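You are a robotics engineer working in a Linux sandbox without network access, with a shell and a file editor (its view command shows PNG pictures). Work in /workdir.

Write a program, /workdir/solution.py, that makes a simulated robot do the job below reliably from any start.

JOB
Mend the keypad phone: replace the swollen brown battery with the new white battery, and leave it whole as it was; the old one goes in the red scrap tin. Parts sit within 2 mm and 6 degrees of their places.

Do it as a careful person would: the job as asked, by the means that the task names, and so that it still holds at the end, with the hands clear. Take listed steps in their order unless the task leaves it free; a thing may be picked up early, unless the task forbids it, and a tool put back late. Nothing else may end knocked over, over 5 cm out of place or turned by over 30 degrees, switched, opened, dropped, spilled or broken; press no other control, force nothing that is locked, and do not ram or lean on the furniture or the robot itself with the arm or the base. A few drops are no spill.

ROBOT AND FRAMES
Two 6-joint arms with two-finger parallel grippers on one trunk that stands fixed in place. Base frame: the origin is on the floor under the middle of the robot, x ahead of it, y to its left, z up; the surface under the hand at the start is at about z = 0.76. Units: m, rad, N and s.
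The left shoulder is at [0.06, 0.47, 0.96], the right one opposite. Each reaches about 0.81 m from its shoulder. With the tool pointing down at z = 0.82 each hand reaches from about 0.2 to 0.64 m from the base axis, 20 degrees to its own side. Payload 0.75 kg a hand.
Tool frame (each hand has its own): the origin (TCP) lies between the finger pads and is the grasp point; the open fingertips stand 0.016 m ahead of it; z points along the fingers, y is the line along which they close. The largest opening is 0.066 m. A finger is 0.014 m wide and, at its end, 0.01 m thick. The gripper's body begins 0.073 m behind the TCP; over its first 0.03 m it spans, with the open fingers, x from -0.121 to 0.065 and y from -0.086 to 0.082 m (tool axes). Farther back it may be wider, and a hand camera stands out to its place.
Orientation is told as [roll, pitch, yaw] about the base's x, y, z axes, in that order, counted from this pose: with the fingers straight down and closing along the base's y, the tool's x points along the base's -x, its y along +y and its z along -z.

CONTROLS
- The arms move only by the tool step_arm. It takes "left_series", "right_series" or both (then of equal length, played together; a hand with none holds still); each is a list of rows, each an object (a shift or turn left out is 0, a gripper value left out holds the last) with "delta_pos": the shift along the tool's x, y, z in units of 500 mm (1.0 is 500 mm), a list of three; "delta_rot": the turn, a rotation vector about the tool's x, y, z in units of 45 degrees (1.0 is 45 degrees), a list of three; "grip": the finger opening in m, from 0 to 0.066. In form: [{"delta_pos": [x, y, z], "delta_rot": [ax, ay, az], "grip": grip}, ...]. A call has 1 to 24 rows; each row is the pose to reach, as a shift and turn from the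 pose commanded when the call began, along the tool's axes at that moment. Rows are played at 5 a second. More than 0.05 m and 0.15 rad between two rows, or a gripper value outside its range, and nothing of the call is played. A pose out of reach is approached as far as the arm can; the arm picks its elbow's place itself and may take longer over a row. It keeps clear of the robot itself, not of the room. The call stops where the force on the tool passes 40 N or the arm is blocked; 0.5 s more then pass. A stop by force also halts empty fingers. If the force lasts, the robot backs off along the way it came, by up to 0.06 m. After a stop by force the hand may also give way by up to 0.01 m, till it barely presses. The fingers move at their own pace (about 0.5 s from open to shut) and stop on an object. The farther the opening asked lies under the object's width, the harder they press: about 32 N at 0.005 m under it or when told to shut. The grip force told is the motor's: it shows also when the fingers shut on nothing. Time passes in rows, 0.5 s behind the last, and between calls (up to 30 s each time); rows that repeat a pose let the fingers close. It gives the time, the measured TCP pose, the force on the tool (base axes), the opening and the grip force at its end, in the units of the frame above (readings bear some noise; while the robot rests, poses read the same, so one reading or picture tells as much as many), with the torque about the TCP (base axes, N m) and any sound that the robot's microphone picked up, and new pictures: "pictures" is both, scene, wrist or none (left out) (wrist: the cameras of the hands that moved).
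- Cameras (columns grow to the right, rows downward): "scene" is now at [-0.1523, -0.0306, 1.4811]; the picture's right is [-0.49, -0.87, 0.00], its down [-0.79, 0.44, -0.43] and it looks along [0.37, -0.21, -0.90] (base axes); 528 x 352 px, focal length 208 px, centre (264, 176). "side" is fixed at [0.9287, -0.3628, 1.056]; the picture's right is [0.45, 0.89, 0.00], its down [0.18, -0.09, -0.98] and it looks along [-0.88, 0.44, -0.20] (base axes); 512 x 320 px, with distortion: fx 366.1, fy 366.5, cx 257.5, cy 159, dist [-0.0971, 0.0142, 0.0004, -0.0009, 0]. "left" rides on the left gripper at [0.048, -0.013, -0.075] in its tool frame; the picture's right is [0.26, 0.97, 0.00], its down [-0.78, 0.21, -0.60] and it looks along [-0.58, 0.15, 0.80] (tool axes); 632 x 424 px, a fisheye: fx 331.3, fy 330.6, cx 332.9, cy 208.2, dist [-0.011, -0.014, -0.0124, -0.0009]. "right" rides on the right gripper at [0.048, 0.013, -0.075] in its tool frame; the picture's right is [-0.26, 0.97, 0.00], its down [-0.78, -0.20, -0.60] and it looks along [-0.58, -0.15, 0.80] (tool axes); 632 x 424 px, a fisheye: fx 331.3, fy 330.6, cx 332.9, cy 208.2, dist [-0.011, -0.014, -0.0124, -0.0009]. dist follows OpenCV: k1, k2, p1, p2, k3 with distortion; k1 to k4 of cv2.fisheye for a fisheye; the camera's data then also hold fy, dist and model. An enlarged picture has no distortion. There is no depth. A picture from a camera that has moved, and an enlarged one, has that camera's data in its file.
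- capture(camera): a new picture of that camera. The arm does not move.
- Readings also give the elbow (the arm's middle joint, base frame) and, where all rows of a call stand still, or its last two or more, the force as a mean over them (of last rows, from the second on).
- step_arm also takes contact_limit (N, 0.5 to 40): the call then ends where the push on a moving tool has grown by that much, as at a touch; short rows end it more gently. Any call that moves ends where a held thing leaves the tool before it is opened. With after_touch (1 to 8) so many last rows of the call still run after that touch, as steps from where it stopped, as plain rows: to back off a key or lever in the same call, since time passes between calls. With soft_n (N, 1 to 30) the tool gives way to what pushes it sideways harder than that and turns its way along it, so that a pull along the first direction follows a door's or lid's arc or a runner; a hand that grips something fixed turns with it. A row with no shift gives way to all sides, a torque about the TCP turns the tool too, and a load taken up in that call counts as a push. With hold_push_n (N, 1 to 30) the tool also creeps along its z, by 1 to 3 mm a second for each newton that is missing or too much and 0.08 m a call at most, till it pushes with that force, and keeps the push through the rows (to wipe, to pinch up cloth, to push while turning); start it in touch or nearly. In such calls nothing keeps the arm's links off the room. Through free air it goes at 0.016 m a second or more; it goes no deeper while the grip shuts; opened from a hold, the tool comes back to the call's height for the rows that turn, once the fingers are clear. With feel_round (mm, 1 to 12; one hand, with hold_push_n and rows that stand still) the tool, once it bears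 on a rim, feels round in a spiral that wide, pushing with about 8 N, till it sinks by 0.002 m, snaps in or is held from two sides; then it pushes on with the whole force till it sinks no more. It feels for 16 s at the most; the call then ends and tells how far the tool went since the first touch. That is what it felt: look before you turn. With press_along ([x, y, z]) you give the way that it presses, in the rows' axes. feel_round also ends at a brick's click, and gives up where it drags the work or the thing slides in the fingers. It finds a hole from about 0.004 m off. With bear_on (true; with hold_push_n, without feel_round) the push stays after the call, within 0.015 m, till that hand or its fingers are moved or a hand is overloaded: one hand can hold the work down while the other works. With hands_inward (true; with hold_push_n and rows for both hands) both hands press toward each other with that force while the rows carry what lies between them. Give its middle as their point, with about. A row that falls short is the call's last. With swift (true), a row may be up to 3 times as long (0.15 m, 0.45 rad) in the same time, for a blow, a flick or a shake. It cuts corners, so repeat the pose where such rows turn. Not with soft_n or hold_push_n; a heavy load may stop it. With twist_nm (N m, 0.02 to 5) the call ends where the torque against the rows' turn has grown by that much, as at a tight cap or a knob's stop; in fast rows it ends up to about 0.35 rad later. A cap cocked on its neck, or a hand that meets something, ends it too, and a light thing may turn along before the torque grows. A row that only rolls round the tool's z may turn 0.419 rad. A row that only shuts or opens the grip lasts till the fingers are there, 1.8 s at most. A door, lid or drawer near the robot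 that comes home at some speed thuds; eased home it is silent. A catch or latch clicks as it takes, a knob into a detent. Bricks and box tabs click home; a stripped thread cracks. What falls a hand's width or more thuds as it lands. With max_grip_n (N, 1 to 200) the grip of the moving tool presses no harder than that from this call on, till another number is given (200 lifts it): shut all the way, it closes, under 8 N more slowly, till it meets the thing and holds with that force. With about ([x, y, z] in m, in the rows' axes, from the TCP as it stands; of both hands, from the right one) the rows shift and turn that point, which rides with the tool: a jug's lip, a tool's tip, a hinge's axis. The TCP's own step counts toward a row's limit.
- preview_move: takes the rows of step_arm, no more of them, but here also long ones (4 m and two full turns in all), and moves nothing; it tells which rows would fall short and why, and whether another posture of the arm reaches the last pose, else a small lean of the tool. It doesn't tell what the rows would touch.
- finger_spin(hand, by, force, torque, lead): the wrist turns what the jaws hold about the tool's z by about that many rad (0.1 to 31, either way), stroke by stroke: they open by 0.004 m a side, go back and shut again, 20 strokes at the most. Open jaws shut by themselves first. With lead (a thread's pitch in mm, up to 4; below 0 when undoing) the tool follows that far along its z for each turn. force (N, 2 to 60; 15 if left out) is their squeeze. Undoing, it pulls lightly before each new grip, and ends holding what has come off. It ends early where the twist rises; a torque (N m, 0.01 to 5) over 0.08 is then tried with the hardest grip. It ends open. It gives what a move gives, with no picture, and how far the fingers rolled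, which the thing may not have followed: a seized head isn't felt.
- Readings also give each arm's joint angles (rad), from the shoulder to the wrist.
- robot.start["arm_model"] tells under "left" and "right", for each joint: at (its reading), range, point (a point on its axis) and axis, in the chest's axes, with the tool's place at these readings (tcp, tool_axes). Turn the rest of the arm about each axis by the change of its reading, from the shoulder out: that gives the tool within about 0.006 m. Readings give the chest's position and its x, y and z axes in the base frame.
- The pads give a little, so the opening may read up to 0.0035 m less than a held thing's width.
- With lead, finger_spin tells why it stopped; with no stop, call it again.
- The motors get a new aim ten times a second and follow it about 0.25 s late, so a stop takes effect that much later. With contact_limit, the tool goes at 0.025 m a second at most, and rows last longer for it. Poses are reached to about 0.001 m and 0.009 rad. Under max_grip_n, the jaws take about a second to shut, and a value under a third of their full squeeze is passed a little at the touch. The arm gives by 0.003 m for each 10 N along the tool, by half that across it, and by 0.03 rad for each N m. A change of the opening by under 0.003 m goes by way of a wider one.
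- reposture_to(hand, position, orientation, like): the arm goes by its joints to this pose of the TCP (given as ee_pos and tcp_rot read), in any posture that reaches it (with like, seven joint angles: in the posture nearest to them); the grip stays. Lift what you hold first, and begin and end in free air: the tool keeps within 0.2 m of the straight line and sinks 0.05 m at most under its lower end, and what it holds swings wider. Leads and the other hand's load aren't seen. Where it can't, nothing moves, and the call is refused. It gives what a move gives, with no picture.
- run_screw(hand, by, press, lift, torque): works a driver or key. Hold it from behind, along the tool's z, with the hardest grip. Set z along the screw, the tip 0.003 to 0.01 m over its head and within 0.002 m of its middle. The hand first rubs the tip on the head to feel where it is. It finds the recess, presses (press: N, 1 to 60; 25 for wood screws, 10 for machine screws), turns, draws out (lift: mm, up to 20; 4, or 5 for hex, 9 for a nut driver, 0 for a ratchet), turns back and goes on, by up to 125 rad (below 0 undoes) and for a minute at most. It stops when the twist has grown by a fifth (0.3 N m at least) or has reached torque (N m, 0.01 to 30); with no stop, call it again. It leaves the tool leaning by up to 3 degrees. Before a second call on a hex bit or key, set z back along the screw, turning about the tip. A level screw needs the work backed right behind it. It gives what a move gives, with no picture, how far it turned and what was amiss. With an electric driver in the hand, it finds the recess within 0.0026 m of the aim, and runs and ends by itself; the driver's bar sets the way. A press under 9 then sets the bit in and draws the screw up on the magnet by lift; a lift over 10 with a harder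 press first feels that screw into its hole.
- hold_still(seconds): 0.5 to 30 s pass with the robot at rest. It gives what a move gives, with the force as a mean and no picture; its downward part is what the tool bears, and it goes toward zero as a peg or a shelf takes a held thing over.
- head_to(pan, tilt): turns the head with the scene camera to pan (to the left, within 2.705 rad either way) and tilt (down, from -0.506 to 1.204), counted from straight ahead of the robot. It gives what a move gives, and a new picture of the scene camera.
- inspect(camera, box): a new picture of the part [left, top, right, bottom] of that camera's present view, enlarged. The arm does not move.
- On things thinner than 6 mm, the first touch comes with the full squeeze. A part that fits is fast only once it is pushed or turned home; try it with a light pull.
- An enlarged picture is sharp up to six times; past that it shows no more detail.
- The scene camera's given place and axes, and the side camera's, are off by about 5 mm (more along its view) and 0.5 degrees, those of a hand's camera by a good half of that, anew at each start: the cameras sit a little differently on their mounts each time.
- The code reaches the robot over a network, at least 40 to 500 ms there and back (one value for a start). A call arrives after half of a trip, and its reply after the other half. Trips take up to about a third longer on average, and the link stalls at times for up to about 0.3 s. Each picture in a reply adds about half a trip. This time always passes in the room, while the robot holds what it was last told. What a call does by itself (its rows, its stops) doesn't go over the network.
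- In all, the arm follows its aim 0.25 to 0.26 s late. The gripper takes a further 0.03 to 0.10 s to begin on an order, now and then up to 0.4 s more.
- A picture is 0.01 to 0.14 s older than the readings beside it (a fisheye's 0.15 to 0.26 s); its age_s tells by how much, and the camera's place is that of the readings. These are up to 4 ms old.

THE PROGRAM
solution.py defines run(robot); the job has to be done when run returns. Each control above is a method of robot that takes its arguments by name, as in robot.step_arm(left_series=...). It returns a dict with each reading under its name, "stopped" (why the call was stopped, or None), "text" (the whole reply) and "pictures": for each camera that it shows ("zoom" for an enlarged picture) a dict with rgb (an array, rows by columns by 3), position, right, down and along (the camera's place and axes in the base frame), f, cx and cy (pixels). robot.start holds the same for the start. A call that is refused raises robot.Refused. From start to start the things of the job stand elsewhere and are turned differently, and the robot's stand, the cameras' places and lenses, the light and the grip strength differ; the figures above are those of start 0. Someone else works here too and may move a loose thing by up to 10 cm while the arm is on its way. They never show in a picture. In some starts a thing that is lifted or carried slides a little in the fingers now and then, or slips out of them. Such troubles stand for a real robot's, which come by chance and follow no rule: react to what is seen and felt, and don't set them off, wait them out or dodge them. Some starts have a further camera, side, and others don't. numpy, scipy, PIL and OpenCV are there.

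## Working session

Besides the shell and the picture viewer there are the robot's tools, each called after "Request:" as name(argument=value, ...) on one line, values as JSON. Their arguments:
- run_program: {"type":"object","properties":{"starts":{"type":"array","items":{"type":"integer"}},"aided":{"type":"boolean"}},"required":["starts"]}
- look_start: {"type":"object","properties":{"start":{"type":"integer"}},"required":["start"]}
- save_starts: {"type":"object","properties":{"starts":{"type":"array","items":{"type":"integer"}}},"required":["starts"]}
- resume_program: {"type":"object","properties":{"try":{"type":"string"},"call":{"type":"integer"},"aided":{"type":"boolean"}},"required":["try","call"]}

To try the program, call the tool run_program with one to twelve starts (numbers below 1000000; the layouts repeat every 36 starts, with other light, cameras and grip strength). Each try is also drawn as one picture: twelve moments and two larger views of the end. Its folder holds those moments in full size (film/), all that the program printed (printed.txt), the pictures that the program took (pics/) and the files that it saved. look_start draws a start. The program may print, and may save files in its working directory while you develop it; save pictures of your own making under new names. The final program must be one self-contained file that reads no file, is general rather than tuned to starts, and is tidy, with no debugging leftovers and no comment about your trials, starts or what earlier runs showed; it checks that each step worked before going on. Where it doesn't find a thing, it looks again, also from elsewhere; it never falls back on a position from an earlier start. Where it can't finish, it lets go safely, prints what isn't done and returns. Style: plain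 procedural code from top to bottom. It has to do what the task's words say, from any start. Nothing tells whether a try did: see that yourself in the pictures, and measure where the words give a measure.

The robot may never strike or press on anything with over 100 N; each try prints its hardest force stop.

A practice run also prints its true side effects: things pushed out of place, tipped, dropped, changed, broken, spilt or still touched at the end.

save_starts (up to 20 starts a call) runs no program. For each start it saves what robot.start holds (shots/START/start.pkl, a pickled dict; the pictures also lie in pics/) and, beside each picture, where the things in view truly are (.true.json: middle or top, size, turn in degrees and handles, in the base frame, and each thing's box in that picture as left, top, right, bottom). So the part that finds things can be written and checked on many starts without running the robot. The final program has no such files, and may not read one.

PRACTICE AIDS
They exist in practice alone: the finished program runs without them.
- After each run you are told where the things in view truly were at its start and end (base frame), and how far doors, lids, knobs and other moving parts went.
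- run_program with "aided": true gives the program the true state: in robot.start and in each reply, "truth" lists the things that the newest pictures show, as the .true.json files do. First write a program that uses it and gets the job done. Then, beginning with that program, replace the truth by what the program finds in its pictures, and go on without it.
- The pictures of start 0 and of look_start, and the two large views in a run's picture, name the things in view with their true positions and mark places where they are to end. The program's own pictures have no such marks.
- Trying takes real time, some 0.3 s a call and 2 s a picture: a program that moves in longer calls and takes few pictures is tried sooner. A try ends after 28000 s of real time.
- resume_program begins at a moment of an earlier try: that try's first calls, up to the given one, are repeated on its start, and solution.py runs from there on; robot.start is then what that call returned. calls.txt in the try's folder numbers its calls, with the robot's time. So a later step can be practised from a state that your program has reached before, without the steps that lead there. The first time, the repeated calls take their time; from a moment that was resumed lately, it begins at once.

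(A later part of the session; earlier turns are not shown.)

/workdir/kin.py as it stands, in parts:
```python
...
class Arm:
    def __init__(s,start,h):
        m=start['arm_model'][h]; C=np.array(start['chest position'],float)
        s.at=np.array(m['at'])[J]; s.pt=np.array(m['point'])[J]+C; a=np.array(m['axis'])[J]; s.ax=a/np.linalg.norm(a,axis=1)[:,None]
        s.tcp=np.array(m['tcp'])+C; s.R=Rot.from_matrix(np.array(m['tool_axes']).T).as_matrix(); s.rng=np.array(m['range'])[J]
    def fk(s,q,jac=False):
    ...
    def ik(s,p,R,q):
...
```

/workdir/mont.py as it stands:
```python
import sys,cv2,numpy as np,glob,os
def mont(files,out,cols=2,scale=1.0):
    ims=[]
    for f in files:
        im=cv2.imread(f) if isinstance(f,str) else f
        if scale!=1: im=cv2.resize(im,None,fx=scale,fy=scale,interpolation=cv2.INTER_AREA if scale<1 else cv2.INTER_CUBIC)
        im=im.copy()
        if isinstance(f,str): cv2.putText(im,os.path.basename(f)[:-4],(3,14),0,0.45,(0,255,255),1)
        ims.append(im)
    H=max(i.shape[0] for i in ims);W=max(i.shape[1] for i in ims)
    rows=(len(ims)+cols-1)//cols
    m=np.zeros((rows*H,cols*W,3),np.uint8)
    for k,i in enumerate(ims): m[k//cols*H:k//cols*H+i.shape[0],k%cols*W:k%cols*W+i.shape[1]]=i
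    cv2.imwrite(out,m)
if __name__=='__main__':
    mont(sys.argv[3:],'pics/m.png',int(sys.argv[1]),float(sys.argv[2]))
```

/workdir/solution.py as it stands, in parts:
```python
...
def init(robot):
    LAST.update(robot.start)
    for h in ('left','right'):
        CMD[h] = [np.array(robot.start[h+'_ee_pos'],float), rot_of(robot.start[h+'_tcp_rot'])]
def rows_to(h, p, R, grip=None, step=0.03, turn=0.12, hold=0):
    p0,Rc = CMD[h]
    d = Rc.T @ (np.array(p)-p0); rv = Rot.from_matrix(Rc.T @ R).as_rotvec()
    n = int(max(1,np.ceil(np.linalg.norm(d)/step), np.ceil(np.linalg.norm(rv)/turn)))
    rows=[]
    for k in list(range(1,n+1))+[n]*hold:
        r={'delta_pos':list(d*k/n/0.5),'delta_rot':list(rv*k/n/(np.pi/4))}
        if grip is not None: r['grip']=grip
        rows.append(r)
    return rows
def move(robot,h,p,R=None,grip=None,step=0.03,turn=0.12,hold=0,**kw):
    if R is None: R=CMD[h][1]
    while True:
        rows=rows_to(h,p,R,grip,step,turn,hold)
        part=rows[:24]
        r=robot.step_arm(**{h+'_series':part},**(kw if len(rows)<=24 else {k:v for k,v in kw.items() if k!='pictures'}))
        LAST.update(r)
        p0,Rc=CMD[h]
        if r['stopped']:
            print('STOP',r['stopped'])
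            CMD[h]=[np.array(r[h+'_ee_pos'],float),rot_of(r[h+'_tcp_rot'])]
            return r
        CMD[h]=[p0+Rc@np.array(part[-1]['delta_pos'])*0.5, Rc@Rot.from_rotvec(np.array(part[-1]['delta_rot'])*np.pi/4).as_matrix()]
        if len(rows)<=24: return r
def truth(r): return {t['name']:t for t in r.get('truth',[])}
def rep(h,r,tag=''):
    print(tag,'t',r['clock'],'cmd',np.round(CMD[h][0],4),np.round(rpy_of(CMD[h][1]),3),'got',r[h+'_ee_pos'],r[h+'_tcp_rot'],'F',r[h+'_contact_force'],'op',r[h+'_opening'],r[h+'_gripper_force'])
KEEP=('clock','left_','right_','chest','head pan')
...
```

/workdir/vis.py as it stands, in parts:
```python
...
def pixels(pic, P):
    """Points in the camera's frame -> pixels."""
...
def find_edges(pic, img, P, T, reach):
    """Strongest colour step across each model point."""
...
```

```bash
cd /workdir; export OMP_NUM_THREADS=1; python3 - <<'E'
import pickle,numpy as np,sys
from kin import *
from base import rot_of
np.set_printoptions(suppress=True,linewidth=200,precision=2)
for d in ('runs/007_start0','runs/007_start5','runs/006_start0'):
    L=pickle.load(open(d+'/log.pkl','rb'))
    A=Arm(L[0][2],'right');E=[];T=[]
    for i,(n,k,o,c) in enumerate(L[:-1]):
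        if n=='step_arm' and i>10:
            q=np.array(o['right_joint angles'])[J];qc=A.ik(*L[i+1][3]['right'],q)
            Jm=A.fk(q,True)[2];tau=Jm.T@np.r_[o['right_contact_force'],o['right_ft_torque']]
            E.append(qc-q);T.append(tau)
            if d[-8:]=='7_start0' and (i<16 or i>29) or d[5:8]=='006' and i<36: print(i,np.round((qc-q)*1000),tau,o['right_ft_torque'])
    E=np.array(E);T=np.array(T)
    print([(np.polyfit(E[:,k],T[:,k],1).round(2).tolist(),round(np.corrcoef(E[:,k],T[:,k])[0,1],2).item()) for k in range(6)])
E
```

```text
11 [-4.  4. -3.  3. -3. -7.] [0.12 1.74 3.82 0.13 2.35 0.03] [0.19, -0.1, -0.03]
12 [  2. -36.  13.   3.  -5.   1.] [-0.57 -0.31 -3.31 -0.33 -2.32 -0.04] [-0.25, 0.1, 0.04]
13 [-2.  4. -6.  3.  6. -3.] [ 0.34  1.54  3.6   0.08  2.24 -0.02] [0.13, -0.17, 0.02]
14 [  4. -38.  19.   3. -10.   3.] [-0.18 -0.7  -3.23 -0.09 -2.11 -0.01] [-0.17, 0.14, 0.01]
15 [-2.  6. -5.  3.  2. -3.] [ 0.18  1.36  3.56 -0.01  2.27 -0.01] [0.12, -0.22, 0.01]
30 [  2. -36.  18.   1.  -8.   1.] [ 0.13 -0.24 -3.14  0.07 -2.22 -0.03] [-0.15, 0.2, 0.03]
31 [  2. -37.  -6.   1.   6.   1.] [ 0.29  1.94  1.26  0.1  -0.04 -0.02] [0.16, -0.15, 0.02]
32 [  2.   6.  18.   1. -12.   1.] [ 0.38 -1.39 -1.41  0.16 -0.34  0.02] [-0.18, 0.17, -0.02]
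33 [  2. -37.  -2.   1.   5.   1.] [-0.3   2.15  1.33 -0.13 -0.07  0.  ] [0.14, -0.14, 0.0]
34 [  2.   6.  18.   1. -10.   1.] [-0.11 -2.11 -1.81 -0.04 -0.35  0.01] [-0.18, 0.15, -0.01]
35 [  2. -35.  -6.   1.   5.   1.] [-0.07  2.42  1.74 -0.06  0.11 -0.03] [0.17, -0.18, 0.03]
36 [  2.   6.  16.   1. -10.   0.] [-0.1  -1.21 -1.21 -0.04 -0.27 -0.02] [-0.17, 0.17, 0.02]
37 [  1. -33.  -6.   1.   3.   0.] [ 0.24  2.54  1.44  0.09 -0.19 -0.02] [0.17, -0.15, 0.02]
38 [ 1.  6. 13.  1. -8.  0.] [ 0.07 -1.43 -1.31  0.04 -0.28 -0.01] [-0.13, 0.15, 0.01]
39 [-2.  6. -3. 10.  7. -3.] [ 0.89  0.93  3.11 -0.04  2.    0.02] [0.14, -0.19, -0.08]
40 [  6. -36.  16.  -6.  -6.  12.] [-0.01 -1.09 -3.73  0.05 -2.3   0.04] [-0.19, 0.2, -0.04]
41 [-2.  6. -1.  7.  7. -8.] [ 0.67  0.98  3.19 -0.22  2.07 -0.01] [0.06, -0.19, -0.03]
42 [  6. -38.  18.  -8.  -6.   8.] [-0.69 -0.35 -3.13 -0.22 -2.15  0.02] [-0.2, 0.2, -0.02]
43 [-4.  1.  4.  8.  1. -4.] [ 0.99  0.91  3.27 -0.05  2.15  0.03] [0.11, -0.21, -0.09]
44 [  6. -34.  14.  -6.  -3.  10.] [-0.27 -0.77 -3.48  0.01 -2.3   0.06] [-0.09, 0.16, -0.06]
45 [ 5.  6. -4. -6.  5. 11.] [-0.77  1.4   3.51  0.16  2.18 -0.01] [0.17, -0.08, 0.05]
46 [ -3. -34.  16.  10. -12.  -7.] [ 0.21 -0.71 -3.66  0.05 -2.43  0.01] [-0.19, 0.14, -0.01]
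47 [ 1.  4. -1. -0.  3.  6.] [-0.43  1.52  3.38  0.28  2.01  0.  ] [0.16, -0.09, 0.04]
48 [ -3. -36.  16.  10.  -6.  -6.] [ 0.45 -0.38 -3.22  0.04 -2.25 -0.03] [-0.22, 0.07, 0.03]
49 [ 3.  3.  1. -2.  1.  6.] [-0.59  1.53  3.51  0.27  2.11 -0.02] [0.19, -0.04, 0.06]
50 [ -3. -36.  14.   8.  -6.  -6.] [ 0.09 -0.01 -2.96 -0.03 -2.2   0.01] [-0.2, 0.1, -0.01]
[([-94.95, 0.12], -0.68), ([14.18, 0.64], 0.25), ([-286.38, 2.23], -0.9), ([-5.32, -0.01], -0.16), ([243.48, 0.66], 0.74), ([0.21, -0.0], 0.04)]
[([-61.73, -0.01], -0.49), ([6.98, 0.48], 0.14), ([-259.16, 0.67], -0.86), ([-4.79, 0.0], -0.11), ([228.64, 1.15], 0.66), ([-2.25, -0.0], -0.33)]
11 [ 2. -5. 13.  3. -7.  4.] [ 0.23 -0.37  0.    0.01  0.19 -0.04] [-0.04, -0.03, 0.04]
13 [-1. -1. 12.  1. -6. -5.] [0.29 1.4  3.58 0.01 2.57 0.02] [0.12, -0.23, -0.02]
14 [ 0.  3.  3.  1. -3. -7.] [-0.09  1.74  3.79 -0.05  2.59  0.02] [0.19, -0.2, -0.02]
15 [-1.  2.  4.  1. -3. -6.] [0.48 1.41 3.74 0.11 2.75 0.02] [0.14, -0.21, -0.02]
16 [-0.  1.  4.  1. -4. -5.] [0.24 1.58 3.64 0.04 2.58 0.01] [0.17, -0.21, -0.01]
17 [-1. -0.  7.  1. -3. -6.] [0.3  1.55 3.77 0.04 2.77 0.01] [0.13, -0.2, -0.01]
18 [-2. -1. 11.  1. -7. -7.] [ 1.04  2.11  4.14  0.29  2.88 -0.05] [0.14, -0.18, 0.05]
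19 [ 0. -4. 13.  1. -8. -4.] [0.13 1.41 3.6  0.02 2.73 0.03] [0.15, -0.19, -0.03]
20 [  3. -10.  26.   1. -14.  -2.] [-0.19 -0.91 -0.32 -0.09  0.2   0.01] [-0.09, 0.04, -0.01]
21 [  4. -16.  21.   1. -12.   1.] [ 0.38 -1.64 -2.63  0.08 -1.61 -0.04] [-0.21, 0.14, 0.04]
22 [  4. -22.  21.   1. -11.   1.] [-0.74 -1.19 -2.69 -0.19 -1.9   0.01] [-0.14, 0.2, -0.01]
23 [  4. -28.  23.   1. -10.  -1.] [ 0.2  -1.61 -3.13  0.1  -2.07 -0.04] [-0.18, 0.23, 0.04]
24 [  3. -34.  18.   1.  -8.  -1.] [ 0.03 -0.96 -3.35  0.1  -2.62 -0.01] [-0.1, 0.22, 0.01]
25 [  3. -40.  28.   1. -12.  -2.] [-0.2  -1.48 -3.57 -0.02 -2.57  0.01] [-0.14, 0.18, -0.01]
26 [  4. -44.  21.   1. -11.  -1.] [-0.02 -1.21 -3.93  0.09 -2.98  0.05] [-0.16, 0.22, -0.05]
27 [  4. -42.  18.   1.  -7.   1.] [-0.54 -0.98 -3.7  -0.08 -2.87  0.01] [-0.11, 0.23, -0.01]
28 [  4. -41.  16.   1.  -7.  -1.] [ 0.11 -1.25 -3.97  0.09 -2.95  0.01] [-0.16, 0.2, -0.01]
29 [  1. -35.   4.   3.  -2.  -3.] [-0.28  1.36  0.75 -0.05 -0.05 -0.  ] [0.15, -0.06, 0.0]
30 [ -1. -28.   4.   3.   0.  -6.] [0.16 2.55 2.4  0.12 0.87 0.06] [0.2, -0.13, -0.06]
31 [ -2. -22.   7.   3.  -1.  -7.] [0.3  2.31 2.77 0.19 1.36 0.04] [0.22, -0.11, -0.04]
32 [  1. -15.   4.   3.  -0.  -5.] [0.08 2.07 3.07 0.15 1.77 0.05] [0.24, -0.08, -0.05]
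33 [ 2. -8.  4.  3. -1. -2.] [-0.15  1.57  3.32 -0.02  2.27 -0.01] [0.21, -0.13, 0.01]
34 [ 3. -1.  4.  3. -1. -2.] [-0.16  1.86  3.79 -0.02  2.62 -0.02] [0.2, -0.11, 0.02]
35 [ 5. -0.  4.  3. -0.  0.] [-0.44  1.98  4.02 -0.08  2.81  0.03] [0.21, -0.1, -0.03]
[([-60.19, 0.07], -0.34), ([33.16, 1.01], 0.32), ([-326.63, 4.48], -0.88), ([-11.62, 0.04], -0.09), ([285.9, 1.64], 0.69), ([-4.97, -0.01], -0.48)]
```

```bash
cd /workdir; export OMP_NUM_THREADS=1; cat > cal3.py <<'E'
import pickle,numpy as np,cv2,glob,json
from scipy.optimize import least_squares
from vis import *
import mont
np.set_printoptions(suppress=True,linewidth=200,precision=2)
def load(f):
    p=json.load(open(f[:-4]+'.json'));p={k:np.array(v) if isinstance(v,list) else v for k,v in p.items()};p['rgb']=cv2.imread(f)[...,::-1].copy();return p
def ring(l,w,r,n=10):
    P=[];N=[]
    for k,(sx,sy) in enumerate(((1,1),(-1,1),(-1,-1),(1,-1))):
        c=np.array([sx*(l/2-r),sy*(w/2-r)])
        for a in (k+np.array([.2,.5,.8]))*np.pi/2: nn=np.array([np.cos(a),np.sin(a)]);P.append(c+r*nn);N.append(nn)
        a=(k+1)*np.pi/2;nn=np.array([np.cos(a),np.sin(a)]).round(6)
        c2=c*([-1,1] if k%2==0 else [1,-1]);m=int(n*(1.5 if k%2==0 else 1))
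        for u in (np.arange(m)+.5)/m: P.append(c+(c2-c)*u+r*nn);N.append(nn)
    return np.array(P),np.array(N)
def sil(g,eye):
    l,w,r,c,h=g
    P,N=ring(l,w,r)
    side=((eye[:2]-P)*N).sum(1); ch=side+(eye[2]+c)
    z=np.where(side>0,-h,np.where(ch>0,-c,0));P=P-N*np.where(ch>0,0,c)[:,None]
    return np.c_[P,z],np.c_[-N[:,1],N[:,0],0*z]
def teal(rgb):
    f=cv2.GaussianBlur(rgb.astype(np.float32),(0,0),0.8);return (100*(f[...,1]-f[...,0])/(f[...,1]+f[...,0]+30))
if __name__=='__main__':
    fs=['runs/004_start0/pics/004_zoom.png','runs/004_start0/pics/006_zoom.png']+sorted(glob.glob('runs/005_start0/pics/*zoom.png'))[1:]
    pics=[load(f) for f in fs]
    Rw=Rot.from_euler('z',-29,degrees=True).as_matrix();pw=np.array([.415,-.042,.776])
    g=np.array([.079,.05,.007,.0008,.008]);X=[];Rs=[]
    for p in pics:
        C=np.array([p['right'],p['down'],p['along']]);Rs.append(C@Rw);X.append(np.r_[C@(pw-p['position']),0,0,0])
    def pts(i,x,g):
        R=Rot.from_rotvec(x[3:]).as_matrix()@Rs[i];P,T=sil(g,-R.T@x[:3]);return P@R.T+x[:3],T@R.T
    F=[np.dstack([np.clip(teal(p['rgb']),0,25)]*2) for p in pics]
    for reach in (120,60,30,15,6,4,3):
        M=[find_edges(p,F[i],*pts(i,X[i],g),reach) for i,p in enumerate(pics)]
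        def res(v):
            gg=g.copy()
            if reach<10: gg[[0,2,3,4]]=v[-4:]
            return np.concatenate([((pixels(p,pts(i,v[6*i:6*i+6],gg)[0])-M[i][0])*M[i][1]).sum(1)*np.minimum(M[i][2]/6,1) for i,p in enumerate(pics)])
        o=least_squares(res,np.r_[np.ravel(X),g[[0,2,3,4]]],loss='cauchy',f_scale=reach/6,x_scale=[1e-3,1e-3,1e-3,1e-2,1e-2,1e-2]*5+[1e-3]*4)
        X=o.x[:30].reshape(5,6);g[[0,2,3,4]]=o.x[30:];print(reach,g*1000,np.median(np.abs(o.fun)))
    ims=[]
    for i,p in enumerate(pics):
        C=np.array([p['right'],p['down'],p['along']]);print((C.T@X[i][:3]+p['position']-pw)*1000,np.degrees(C.T@X[i][3:]))
        im=p['rgb'][...,::-1].copy()
        for u in pixels(p,pts(i,X[i],g)[0]): cv2.circle(im,(int(round(u[0])),int(round(u[1]))),1,(0,0,255),-1)
        ims.append(im)
    mont.mont(ims,'pics/m.png',3,0.7)
E
python3 cal3.py
```

```text
120 [218.43  50.   246.95 198.34   0.09] 1.350583569431753
60 [218.43  50.   246.95 198.34   0.09] 0.0
30 [218.43  50.   246.95 198.34   0.09] 0.0
15 [218.43  50.   246.95 198.34   0.09] 0.0
6 [235.68  50.   252.8  200.67  -3.32] 0.0
4 [235.68  50.   252.83 200.66  -3.32] 0.0
3 [236.24  50.   252.06 200.36  -3.23] 0.0
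[-19.52  16.6    0.53] [-0.92 -3.28  3.34]
[19.32 21.25 -7.57] [-0.2  12.16  2.64]
[22.4   5.37 -2.54] [-2.21  5.94  2.64]
[-37.63 -37.36  34.92] [-9.66 -1.11 -3.04]
[-17.25   1.83   7.92] [6.97 2.78 6.85]
```

View /workdir/pics/m.png

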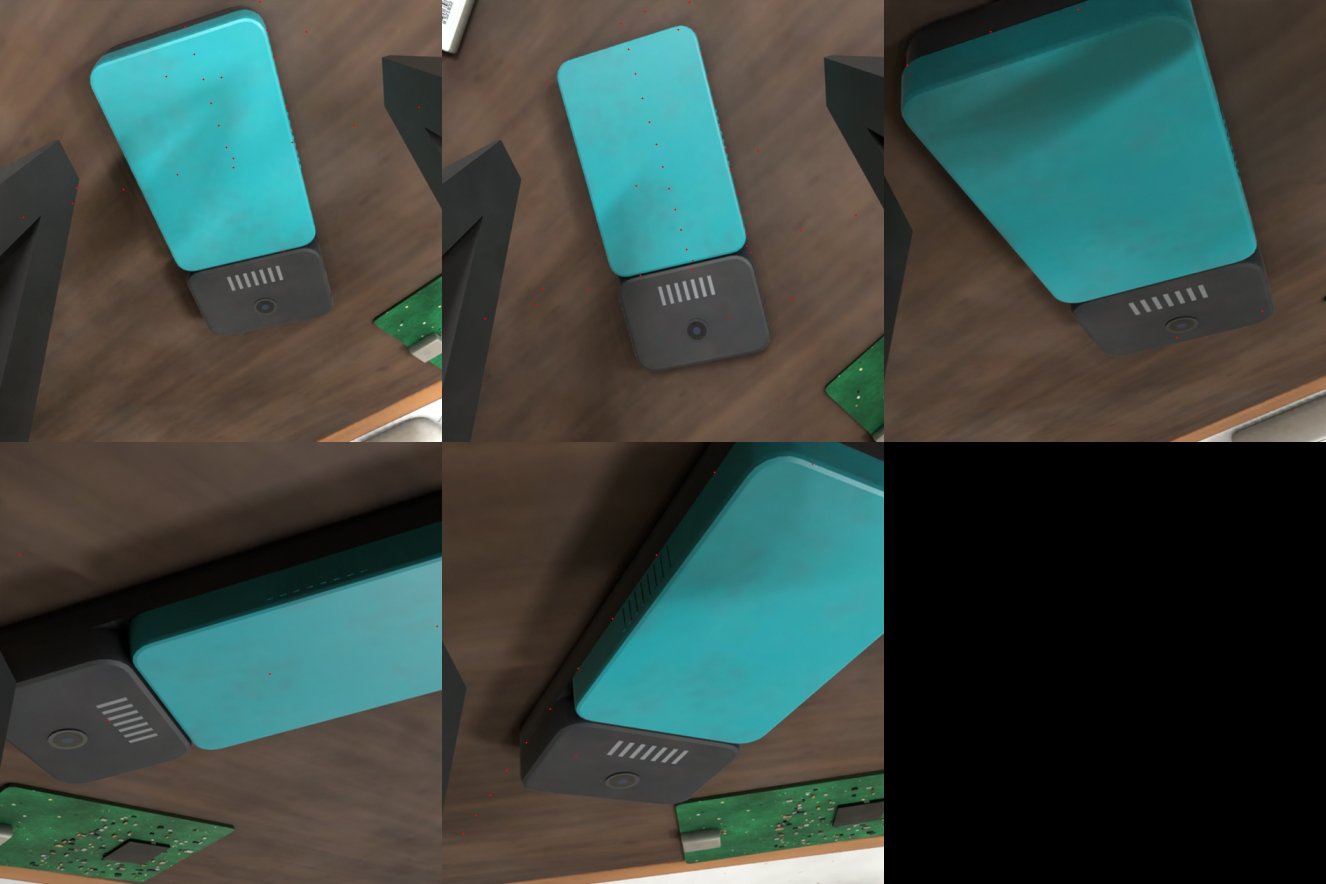

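```bash
cd /workdir; export OMP_NUM_THREADS=1; cat >> vis.py <<'E'

def solve(res, x, x0, sigma, soft, rounds=4):
    """Robust least squares, held near x0 by sigma."""
    x = np.array(x, float); sigma = np.asarray(sigma, float)
    for _ in range(rounds):
        r = res(x)
        Jm = np.stack([(res(x + 1e-6 * e) - r) / 1e-6 for e in np.eye(len(x))], 1) * sigma
        w = 1 / (1 + (r / soft) ** 2) / soft ** 2
        H = Jm.T @ (Jm * w[:, None]) + np.eye(len(x))
        x = x - sigma * np.linalg.solve(H, Jm.T @ (w * r) + (x - x0) / sigma)
    return x, res(x), sigma * np.sqrt(np.diag(np.linalg.inv(H)))
E
python3 - <<'E'
s=open('cal3.py').read()
a=s.index("        o=least_squares(res,np.r_[np.ravel(X)");b=s.index("    ims=[]")
s=s[:a]+"""        v0=np.r_[np.ravel(X),g[[0,2,3,4]]]
        v,r,sd=solve(res,v0,v0,([.01]*3+[.03]*3)*5+[.001]*4,reach/4)
        X=v[:30].reshape(5,6);g[[0,2,3,4]]=v[30:];print(reach,g*1000,np.median(np.abs(r)),sd[:6]*1000)
"""+s[b:]
s=s.replace("(120,60,30,15,6,4,3)","(120,80,60,30,15,8,6,4,3)")
open('cal3.py','w').write(s)
E
python3 cal3.py
```

```text
120 [79.  50.   7.   0.8  8. ] 2.6398511920374075 [ 1.13  1.46  3.67 29.01 28.55 27.11]
80 [79.  50.   7.   0.8  8. ] 0.9839108330196291 [ 0.75  1.01  2.53 27.98 27.19 24.69]
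60 [79.  50.   7.   0.8  8. ] 0.4670895805909666 [ 0.58  0.8   1.98 26.84 25.84 22.48]
30 [79.  50.   7.   0.8  8. ] 0.23435334861304474 [ 0.31  0.48  1.13 22.01 21.17 16.73]
15 [79.  50.   7.   0.8  8. ] 0.1970235319762102 [ 0.17  0.28  0.64 15.06 14.78 11.19]
8 [78.7  50.    6.46  0.55  7.86] 0.10363314133236995 [ 0.11  0.32  0.64 10.55  9.96  6.99]
6 [78.64 50.    6.37  0.41  7.79] 0.08766196306786281 [0.08 0.26 0.5  8.03 7.63 5.37]
4 [78.63 50.    6.35  0.33  7.73] 0.07998821186419505 [0.06 0.19 0.36 5.55 5.28 3.69]
3 [78.64 50.    6.33  0.31  7.71] 0.0765321024181782 [0.04 0.15 0.29 4.25 4.04 2.82]
[0.77 6.65 0.13] [-0.23 -1.16  2.89]
[-0.04  5.05 -0.58] [ 0.64 -1.12  2.01]
[-0.76  7.25 -0.4 ] [-0.67 -0.42  2.97]
[-8.01 -1.08 -1.16] [-1.32 -1.75  2.62]
[-6.83  7.32  0.45] [-1.02 -0.72  3.15]
```

View /workdir/pics/m.png

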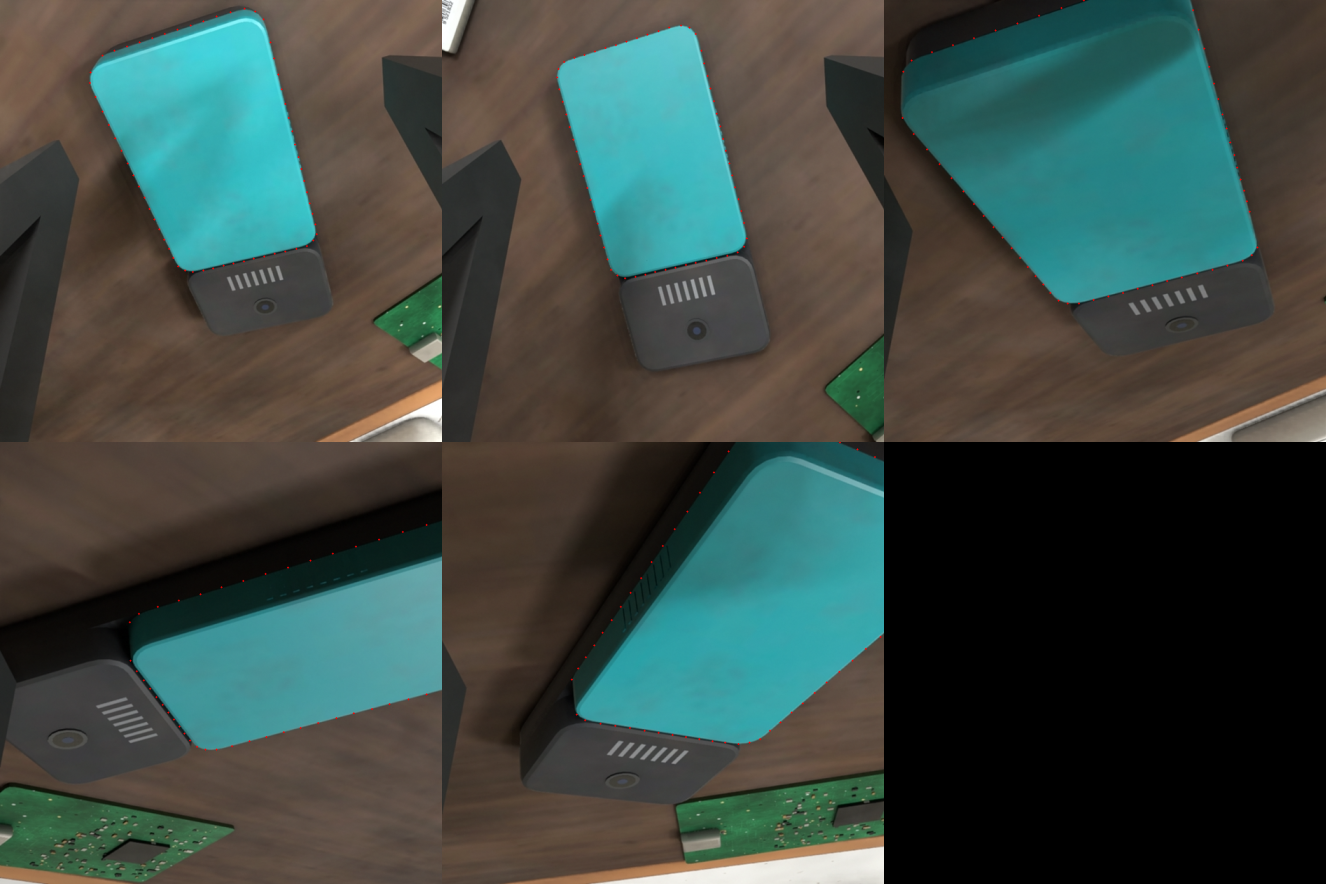

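```bash
cd /workdir; cat > core.py <<'E'
import numpy as np
import cv2

TURNING = [0, 1, 3, 4, 5, 6]
STIFFNESS = np.array([80.0, 80.0, 80.0, 30.0, 30.0, 10.0])
DEAD_BAND = np.array([0.003, 0.0195, 0.009, 0.0055, 0.0045, 0.006])
DOWN = np.diag([-1.0, 1.0, -1.0])
HANDS = {}


def turn(v):
    return cv2.Rodrigues(np.asarray(v, float))[0]


def turn_of(R):
    v = np.array([R[2, 1] - R[1, 2], R[0, 2] - R[2, 0], R[1, 0] - R[0, 1]]) / 2
    s, c = np.linalg.norm(v), (np.trace(R) - 1) / 2
    return v * np.arctan2(s, c) / s if s > 1e-7 else cv2.Rodrigues(R)[0].ravel()


def frame(p=(0, 0, 0), R=None):
    T = np.eye(4)
    T[:3, 3] = p
    if R is not None:
        T[:3, :3] = R
    return T


def inv(T):
    return frame(-T[:3, :3].T @ T[:3, 3], T[:3, :3].T)


def apply(T, P):
    return np.asarray(P) @ T[:3, :3].T + T[:3, 3]


def upright(R):
    u, _, v = np.linalg.svd(R)
    return u @ v


def read_pose(reply, name):
    roll, pitch, yaw = reply[name + '_tcp_rot']
    return frame(reply[name + '_ee_pos'], turn([0, 0, yaw]) @ turn([0, pitch, 0]) @ turn([roll, 0, 0]) @ DOWN)


def camera_pose(pic):
    return frame(pic['position'], upright(np.array([pic['right'], pic['down'], pic['along']]).T))


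def forward(hand, q):
    R, t, axes, points = np.eye(3), np.zeros(3), [], []
    for axis, point, angle in zip(hand['axes'], hand['points'], q - hand['zero']):
        axes.append(R @ axis)
        points.append(R @ point + t)
        step = turn(axis * angle)
        t = t + R @ (point - step @ point)
        R = R @ step
    T = frame(t, R) @ hand['tool']
    axes = np.array(axes)
    return T, np.vstack([np.cross(axes, T[:3, 3] - np.array(points)).T, axes.T])


def gap(A, B):
    return np.r_[B[:3, 3] - A[:3, 3], turn_of(B[:3, :3] @ A[:3, :3].T)]


def joints_for(hand, T, q):
    q = np.array(q, float)
    for _ in range(40):
        now, J = forward(hand, q)
        e = gap(now, T)
        if np.abs(e).max() < 2e-5:
            break
        d = J.T @ np.linalg.solve(J @ J.T + 1e-5 * np.eye(6), e)
        q = np.clip(q + d * min(1, 0.4 / np.abs(d).max()), hand['limits'][:, 0], hand['limits'][:, 1])
    return q


def note(reply):
    for name, hand in HANDS.items():
        hand['q'] = np.array(reply[name + '_joint angles'])[TURNING]
        hand['pose'] = forward(hand, hand['q'])[0]
        hand['opening'] = reply[name + '_opening']
        hand['force'] = np.array(reply[name + '_contact_force'])
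    return reply


def set_up(robot):
    start = robot.start
    chest = frame(start['chest position'], upright(np.array(start['chest axes']).T))
    for name in ('left', 'right'):
        m = start['arm_model'][name]
        axes = np.array(m['axis'])[TURNING] @ chest[:3, :3].T
        hand = dict(name=name, zero=np.array(m['at'])[TURNING], limits=np.array(m['range'])[TURNING],
                    axes=axes / np.linalg.norm(axes, axis=1)[:, None], points=apply(chest, m['point'])[TURNING],
                    tool=chest @ frame(m['tcp'], upright(np.array(m['tool_axes']).T)),
                    bias=np.array([0, -0.012, 0.005, 0, -0.003, 0]))
        hand['aim'] = hand['tool']
        hand['mount'] = inv(hand['tool']) @ camera_pose(start['pictures'][name])
        hand['eye'] = hand['mount']
        HANDS[name] = hand
    note(start)


def play(robot, hand, aims, grip=None, **options):
    """Sends the poses as rows; tells why the call stopped, if it did."""
    for first in range(0, len(aims), 24):
        part = aims[first:first + 24]
        rows = []
        for T in part:
            d = inv(hand['aim']) @ T
            row = {'delta_pos': (d[:3, 3] / 0.5).tolist(), 'delta_rot': (turn_of(d[:3, :3]) / (np.pi / 4)).tolist()}
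            if grip is not None:
                row['grip'] = float(grip)
            rows.append(row)
        reply = note(robot.step_arm(**{hand['name'] + '_series': rows}, **options))
        hand['aim'] = part[-1]
        if reply['stopped']:
            hand['aim'] = hand['pose']
            break
    return reply


def between(A, B, u):
    e = gap(A, B) * u
    return frame(A[:3, 3] + e[:3], turn(e[3:]) @ A[:3, :3])


def spaced(start, aims):
    out = []
    for T in aims:
        e = gap(start, T)
        n = int(max(np.linalg.norm(e[:3]) / 0.045, np.linalg.norm(e[3:]) / 0.14)) + 1
        out += [between(start, T, (k + 1) / n) for k in range(n)]
        start = T
    return out


def move(robot, hand, goal, step=0.025, grip=None, learn=True, **options):
    """A straight move, each joint aimed beyond its goal by the lag of its friction."""
    start, q = hand['pose'], hand['q']
    e = gap(start, goal)
    n = int(max(np.linalg.norm(e[:3]) / step, np.linalg.norm(e[3:]) / min(0.12, step * 6))) + 1
    aims = []
    for k in range(n):
        last, q = q, joints_for(hand, between(start, goal, (k + 1) / n), q)
        way = np.clip((q - last) * n / 0.002, -1, 1)
        aim = q + hand['bias'] + DEAD_BAND * way
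        aims.append(forward(hand, aim)[0])
    before = hand['q']
    reply = play(robot, hand, spaced(hand['aim'], aims), grip, **options)
    if learn and not reply['stopped']:
        sure = (np.abs(way) > 0.99) & (((hand['q'] - before) * way > 0.0015) | (np.abs(q - hand['q']) > 0.002))
        hand['bias'] = hand['bias'] + 0.5 * sure * np.clip(q - hand['q'], -0.02, 0.02)
    return reply


def settle(robot, hand, goal, within=0.0006, tries=5, **options):
    for _ in range(tries):
        move(robot, hand, goal, **options)
        e = gap(hand['pose'], goal)
        if np.linalg.norm(e[:3]) < within and np.linalg.norm(e[3:]) < 12 * within:
            return True
    return False


def set_grip(robot, hand, opening, **options):
    return play(robot, hand, [hand['aim']] * 3, opening, **options)


def pixels(pic, P):
    x, y, z = P[..., 0], P[..., 1], P[..., 2]
    if pic.get('model') == 'fisheye':
        r = np.hypot(x, y) + 1e-12
        t = np.arctan2(r, z)
        k, s = pic['dist'], t * t
        g = t * (1 + s * (k[0] + s * (k[1] + s * (k[2] + s * k[3])))) / r
    else:
        g = 1 / np.maximum(z, 1e-4)
    return np.stack([pic['cx'] + pic['f'] * x * g, pic['cy'] + pic.get('fy', pic['f']) * y * g], -1)


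def sample(img, uv):
    uv = uv.astype(np.float32)
    return cv2.remap(img, uv[..., 0], uv[..., 1], cv2.INTER_LINEAR, borderMode=cv2.BORDER_REPLICATE)


def find_edges(pic, img, P, T, reach):
    uv = pixels(pic, P)
    t = pixels(pic, P + 1e-4 * T) - uv
    t /= np.linalg.norm(t, axis=1, keepdims=True) + 1e-12
    n = np.stack([t[:, 1], -t[:, 0]], 1)
    s = np.arange(-reach - 1, reach + 1.01, 0.5)
    prof = sum(sample(img, uv[:, None] + s[None, :, None] * n[:, None] + a * t[:, None]) for a in (-1.5, 0, 1.5)) / 3
    g = np.linalg.norm(np.atleast_3d(prof[:, 2:] - prof[:, :-2]), axis=2)
    s = s[1:-1]
    k = np.clip(np.argmax(g * np.exp(-0.5 * (s / reach) ** 2), 1), 1, len(s) - 2)
    i = np.arange(len(k))
    a, b, c = g[i, k - 1], g[i, k], g[i, k + 1]
    d = s[k] + 0.5 * np.clip(0.5 * (a - c) / np.minimum(a - 2 * b + c, -1e-6), -1, 1)
    H, W = img.shape[:2]
    ok = (uv[:, 0] > 3) & (uv[:, 0] < W - 4) & (uv[:, 1] > 3) & (uv[:, 1] < H - 4)
    return uv + d[:, None] * n, n, b * ok


def solve(res, x, x0, sigma, soft, rounds=4):
    x, sigma = np.array(x, float), np.asarray(sigma, float)
    for _ in range(rounds):
        r = res(x)
        J = np.stack([(res(x + 1e-6 * e) - r) / 1e-6 for e in np.eye(len(x))], 1) * sigma
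        w = 1 / (1 + (r / soft) ** 2) / soft ** 2
        H = J.T @ (J * w[:, None]) + np.eye(len(x))
        x = x - sigma * np.linalg.solve(H, J.T @ (w * r) + (x - x0) / sigma)
    return x, res(x), sigma * np.sqrt(np.diag(np.linalg.inv(H)))


def segments(S, n=12):
    u = np.linspace(0.08, 0.92, n)[:, None]
    S = np.array(S, float)
    return (np.vstack([a + u * (b - a) for a, b in S]),
            np.vstack([0 * u + (b - a) / np.linalg.norm(b - a) for a, b in S]))


def fit_outline(pic, img, outline, T, reaches, sigma=(0.01, 0.03)):
    """Refines the pose T (in the camera's frame) of a thing whose edges outline(eye) gives."""
    for reach in reaches:
        P, D = outline(inv(T)[:3, 3])
        found, n, strength = find_edges(pic, img, apply(T, P), D @ T[:3, :3].T, reach)
        w = np.minimum(strength / 6, 1)
        x, r, sd = solve(lambda x: ((pixels(pic, apply(T @ frame(x[:3], turn(x[3:])), P)) - found) * n).sum(1) * w,
                         np.zeros(6), 0, np.repeat(sigma, 3), reach / 4, 3)
        T = T @ frame(x[:3], turn(x[3:]))
    return T, np.mean((np.abs(r) < 0.7) & (w > 0.5))


TIP = np.array([0.0035, 0, 0.016])


def finger_edges(opening):
    S = []
    for s, (back, top, out) in ((-1, (0.105, 0.2105, 0.380)), (1, (0.095, 0.185, 0.458))):
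        a, b = TIP + [0.005, s * (opening / 2 - 0.0001), 0], TIP + [-0.005, s * (opening / 2 - 0.0001), 0]
        c = a + [0, s * 0.0017, 0]
        S += [(a, b), (b, b + 0.015 * np.array([-0.366, s * back, -1])), (c, c + 0.012 * np.array([top, s * out, -1]))]
    return segments(S, 14)


def zoom(robot, hand, P, margin=12):
    """An enlarged hand picture that holds the points P (tool frame)."""
    lens = robot.start['pictures'][hand['name']]
    uv = pixels(lens, apply(inv(hand['eye']), P))
    H, W = lens['rgb'].shape[:2]
    lo, hi = np.maximum(uv.min(0) - margin, 0), np.minimum(uv.max(0) + margin, [W, H])
    return robot.inspect(camera=hand['name'], box=[int(v) for v in (*lo, *hi)])['pictures']['zoom']


def smooth(pic, s=0.8):
    return cv2.GaussianBlur(pic['rgb'].astype(np.float32), (0, 0), s)


def find_camera(robot, hand):
    P, D = finger_edges(0.066)
    pic = zoom(robot, hand, P, 25)
    T = inv(hand['mount'])
    img = smooth(pic, 2.0)
    gx, gy = cv2.Sobel(img, -1, 1, 0) / 8, cv2.Sobel(img, -1, 0, 1) / 8
    r = np.arange(-0.008, 0.0081, 0.0006)
    shifts = np.stack(np.meshgrid(r, r, r), -1).reshape(-1, 3)
    t = pixels(pic, apply(T, P + 1e-4 * D)) - pixels(pic, apply(T, P))
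    t /= np.linalg.norm(t, axis=1, keepdims=True)
    uv = pixels(pic, apply(T, P[None] + shifts[:, None]))
    score = np.minimum(np.linalg.norm(sample(gx, uv) * t[:, 1, None] - sample(gy, uv) * t[:, 0, None], axis=2), 4).mean(1)
    T, good = fit_outline(pic, smooth(pic), lambda eye: (P, D), T @ frame(shifts[score.argmax()]), (5, 3, 2), (0.003, 0.0003))
    hand['eye'] = inv(T)
    print('eye', hand['name'], np.round(gap(hand['mount'], hand['eye']) * 1000, 2), good)


def ring(length, width, radius, n=10):
    P, N = [], []
    for k, (sx, sy) in enumerate(((1, 1), (-1, 1), (-1, -1), (1, -1))):
        c = np.array([sx * (length / 2 - radius), sy * (width / 2 - radius)])
        for a in (k + np.array([0.2, 0.5, 0.8])) * np.pi / 2:
            N.append([np.cos(a), np.sin(a)])
            P.append(c + radius * np.array(N[-1]))
        m = n * 3 // 2 if k % 2 == 0 else n
        for u in (np.arange(m) + 0.5) / m:
            N.append([np.cos((k + 1) * np.pi / 2), np.sin((k + 1) * np.pi / 2)])
            P.append(c + (c * ([-1, 1] if k % 2 == 0 else [1, -1]) - c) * u + radius * np.array(N[-1]))
    return np.array(P), np.array(N)


def slab_outline(size, eye):
    length, width, radius, bevel, height = size
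    P, N = ring(length, width, radius)
    side = ((eye[:2] - P) * N).sum(1)
    sloped = side + eye[2] + bevel > 0
    z = np.where(side > 0, -height, np.where(sloped, -bevel, 0))
    return np.c_[P - N * np.where(sloped, 0, bevel)[:, None], z], np.c_[-N[:, 1], N[:, 0], 0 * z]


COVER = (0.0786, 0.05, 0.0063, 0.0004, 0.0077)


def tealness(pic):
    f = smooth(pic)
    return np.clip(100 * (f[..., 1] - f[..., 0]) / (f[..., 1] + f[..., 0] + 30), 0, 25)


def corners(length, width):
    return np.array([[sx * length / 2, sy * width / 2, 0] for sx in (-1, 1) for sy in (-1, 1)])


def see_cover(robot, hand, guess, reaches=(100, 60, 30, 15, 8, 4, 3)):
    local = inv(hand['pose']) @ guess
    pic = zoom(robot, hand, apply(local, corners(0.10, 0.07)))
    T, good = fit_outline(pic, tealness(pic), lambda eye: slab_outline(COVER, eye), inv(hand['eye']) @ local, reaches)
    return hand['pose'] @ hand['eye'] @ T, good
E
cat > dev.py <<'E'

import pickle
np.set_printoptions(suppress=True, linewidth=200, precision=2)
LOG=[]
class Rec:
    def __init__(s,robot): s.r=robot; s.start=robot.start; s.Refused=robot.Refused; LOG.append(('start',{},robot.start,{})); s.truth={t['name']:t for t in robot.start.get('truth',[])}
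    def __getattr__(s,n):
        f=getattr(s.r,n)
        def g(**k):
            c={h:dict(v) for h,v in HANDS.items()}
            o=f(**k); LOG.append((n,k,o,c))
            s.truth.update({t['name']:t for t in o.get('truth',[])})
            x=extra(o)
            if x and n!='inspect': print('   call',len(LOG)-1,n,x)
            return o
        return g
def dump(): pickle.dump(LOG,open('log.pkl','wb'))
KEEP=('clock','left_','right_','chest','head pan','left joints allow','right joints allow')
def extra(r): return ' | '.join(l for l in r['text'].split('\n') if not l.startswith(KEEP))
def true_frame(robot,name,z):
    t=robot.truth[name]; return frame([*t['centre'][:2],z],turn([0,0,np.radians(t['yaw']+90)]))
def mm(T): return np.r_[T[:3,3]*1000,np.degrees(turn_of(T[:3,:3]))]
def tip_pose(T,p,pitch=0,yaw=0): return T@frame(p,turn([0,0,yaw])@turn([0,pitch,0])@DOWN)@frame(-TIP)
def tip_in(hand,T): return mm(inv(T)@hand['pose']@frame(TIP,DOWN))
def tr(robot,*names):
    for n in names:
        t=robot.truth.get(n)
        if t: print('      truth',n,t['centre'],t['yaw'],t['tilt'],t['foot_top_z'],t['size'])
E
cat > e5.py <<'E'
def run(robot):
    robot=Rec(robot); set_up(robot)
    L,R=HANDS['left'],HANDS['right']
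    C=true_frame(robot,'teal battery cover',0.776)
    move(robot,L,frame([0.33,0.30,1.04],DOWN))
    h=R
    move(robot,h,tip_pose(C,[-0.03,0,0.06]))
    find_camera(robot,h)
    for z in (0.03,0.012,0.004,-0.005,-0.005):
        C,good=see_cover(robot,h,C); print('tip',tip_in(h,C),good,mm(C))
        n=len(LOG); ok=settle(robot,h,tip_pose(C,[0,0,z]),step=0.01); print(ok,len(LOG)-n,h['bias']*1000)
    C,good=see_cover(robot,h,C); print('tip',tip_in(h,C),good,mm(C))
    r=set_grip(robot,h,0.04,max_grip_n=15); r=set_grip(robot,h,0.04); print(r['right_opening'],r['right_gripper_force'])
    C,good=see_cover(robot,h,C); print('tip',tip_in(h,C),good,mm(C))
    for dz in (0.005,0.02):
        move(robot,h,frame([0,0,dz])@h['pose'],step=0.003); print(h['force'],h['opening'])
        C,good=see_cover(robot,h,frame([0,0,dz])@C); print('tip',tip_in(h,C),good,mm(C))
        p=robot.start['pictures']['side']; u,v=pixels(p,apply(inv(camera_pose(p)),C[:3,3])); robot.inspect(camera='side',box=[int(u-40),int(v-25),int(u+40),int(v+25)])
        tr(robot,'teal battery cover','black keypad phone','swollen brown battery')
    dump()
E
cat core.py dev.py e5.py > solution.py
```

```text
(no output)
```

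Request:
run_program(starts=[0], aided=true)

```text
start 0: the program ran to its end; ended at 38 s after 41 calls; force stops 0; side effects: kp cover is still touched; picture: runs/008_start0/film.png
truly, at the start (base frame, m): black keypad phone middle [0.432, -0.051, 0.768], turned -119.0 degrees; new white battery middle [0.302, -0.066, 0.763], turned 111.0 degrees; teal battery cover middle [0.415, -0.042, 0.772], turned -119.0 degrees; tin top [0.342, -0.183, 0.764], turned -106.0 degrees; red scrap tin middle [0.342, -0.183, 0.774], turned -106.0 degrees; battery rest middle [0.295, 0.046, 0.766], turned -96.0 degrees; power bank button middle [0.614, -0.145, 0.779], slid to -0.0 (shut 0.0, open 0.002); charging board middle [0.55, -0.01, 0.763], turned -86.0 degrees; cordless soldering iron middle [0.692, -0.215, 0.786], turned 0.0 degrees; red opened phone middle [0.535, 0.32, 0.764], turned -90.0 degrees; soldering iron rest middle [0.674, -0.215, 0.774], turned 0.0 degrees; wireless power bank middle [0.695, -0.12, 0.769], turned -90.0 degrees; charger power button middle [0.677, -0.032, 0.785], slid to -0.0 (shut 0.0, open 0.002); hot plate dial middle [0.685, 0.172, 0.788], turned to -50.0 degrees (shut -50.0, open 50.0)
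truly, at the end (base frame, m): black keypad phone middle [0.43, -0.053, 0.786], turned -119.0 degrees; new white battery middle [0.302, -0.066, 0.763], turned 111.0 degrees; teal battery cover middle [0.414, -0.044, 0.79], turned -119.0 degrees; tin top [0.342, -0.183, 0.764], turned -106.0 degrees; charging board middle [0.55, -0.01, 0.763], turned -86.0 degrees; battery rest middle [0.295, 0.046, 0.766], turned -96.0 degrees; red scrap tin middle [0.342, -0.183, 0.774], turned -106.0 degrees; power bank button middle [0.614, -0.145, 0.779], slid to -0.0 (shut 0.0, open 0.002); charger power button middle [0.677, -0.032, 0.785], slid to -0.0 (shut 0.0, open 0.002); soldering iron power button middle [0.625, -0.215, 0.796], slid to -0.0 (shut 0.0, open 0.002); wireless power bank middle [0.695, -0.12, 0.769], turned -90.0 degrees; cordless soldering iron middle [0.692, -0.215, 0.786], turned 0.0 degrees; soldering iron rest middle [0.674, -0.215, 0.774], turned 0.0 degrees; battery charger middle [0.725, 0.0, 0.774], turned -90.0 degrees; charger lid middle [0.737, 0.001, 0.793], turned to -0.0 degrees (shut 0.0, open 105.0); hot plate dial middle [0.685, 0.172, 0.788], turned to -50.0 degrees (shut -50.0, open 50.0)
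truly, parts that move: power bank button slides from 0 (shut) to 2 (open) mm: -0 at the start, -0 to -0 on the way, -0 at the end; charger power button slides from 0 (shut) to 2 (open) mm: -0 at the start, -0 to -0 on the way, -0 at the end; hot plate dial turns from -50 (shut) to 50 (open) degrees: -50 at the start, -50 to -50 on the way, -50 at the end; hot plate power button slides from 0 (shut) to 2 (open) mm: -0 at the start, -0 to -0 on the way, -0 at the end; charger lid turns from 0 (shut) to 105 (open) degrees: -0 at the start, -0 to -0 on the way, -0 at the end; soldering iron power button slides from 0 (shut) to 2 (open) mm: -0 at the start, -0 to -0 on the way, -0 at the end
eye right [-4.06 -1.34  1.6  -0.47 -0.01  0.89] 1.0
tip [-26.79  -2.62  60.72  -0.46   1.1   -2.72] 0.9838709677419355 [416.42 -39.96 776.52  -0.02  -1.59 -26.23]
False 5 [ -0.31 -21.83  14.4    4.25  -7.54  -2.08]
tip [-0.82  0.37 30.9  -0.25 -0.16 -0.03] 0.9838709677419355 [416.27 -40.14 774.83   0.3   -1.43 -26.32]
False 5 [ -0.17 -10.86   4.98   3.94  -5.29   1.74]
tip [ 0.36  1.6  12.01  0.18  0.06  0.17] 0.967741935483871 [416.23 -40.05 775.23   0.36  -1.5  -26.28]
True 5 [ -0.17 -11.27   6.52   2.98  -3.86  -0.95]
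tip [ 0.44  0.26  4.37  0.04  0.01 -0.15] 0.9193548387096774 [415.76 -40.37 774.49   0.25  -1.47 -26.18]
False 5 [ -0.17 -11.78   4.84   4.18  -4.68  -1.72]
tip [ 0.96 -0.42 -5.23 -0.12 -0.14  0.21] 0.9193548387096774 [415.54 -40.2  775.18   0.23  -1.42 -26.17]
True 3 [ -0.17 -11.78   7.09   4.21  -4.68  -2.63]
tip [-0.24 -0.01 -4.88 -0.02  0.12  0.13] 0.9032258064516129 [415.96 -40.7  774.85   0.14  -1.51 -26.28]
0.0498 12.6
tip [-0.23  0.09 -5.03  0.08  0.01 -0.03] 0.9354838709677419 [415.08 -40.67 775.    -0.03  -1.45 -25.95]
[-1.2  0.7 -2.7] 0.0498
tip [-0.25  0.07 -5.08  0.1  -0.   -0.04] 0.9516129032258065 [414.06 -41.97 775.6   -0.51  -1.2  -25.96]
      truth teal battery cover [0.414, -0.043, 0.773] -119.0 0 [0.769, 0.777] [0.05, 0.079, 0.008]
      truth black keypad phone [0.431, -0.052, 0.769] -119.0 0 [0.761, 0.777] [0.05, 0.116, 0.016]
[ 1.3  1.1 -4.4] 0.0498
tip [-0.2   0.1  -5.01  0.04  0.06 -0.01] 0.9193548387096774 [414.54 -43.16 793.34  -0.64  -1.22 -26.15]
      truth teal battery cover [0.414, -0.044, 0.79] -119.0 1 [0.786, 0.795] [0.05, 0.079, 0.008]
      truth black keypad phone [0.43, -0.053, 0.786] -119.0 1 [0.778, 0.795] [0.05, 0.116, 0.016]
```

```bash
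cd /workdir; P=runs/008_start0/pics; ls $P | grep png | tr '\n' ' '; python3 - <<'E'
import mont,glob,cv2
z=sorted(glob.glob('runs/008_start0/pics/*zoom.png'))
ims=[z[-2],z[-1]]
for s in (0,3):
    im=cv2.imread(f'shots/{s}/pics/000_side.png'); ims.append(cv2.resize(im[0:200,90:400],None,fx=2,fy=2,interpolation=cv2.INTER_CUBIC))
mont.mont(ims,'pics/m.png',2,1)
E
```

```text
000_left.png 000_right.png 000_scene.png 000_side.png 004_zoom.png 005_zoom.png 012_zoom.png 019_zoom.png 026_zoom.png 033_zoom.png 037_zoom.png 041_zoom.png 043_zoom.png 044_zoom.png 047_zoom.png 048_zoom.png 
```

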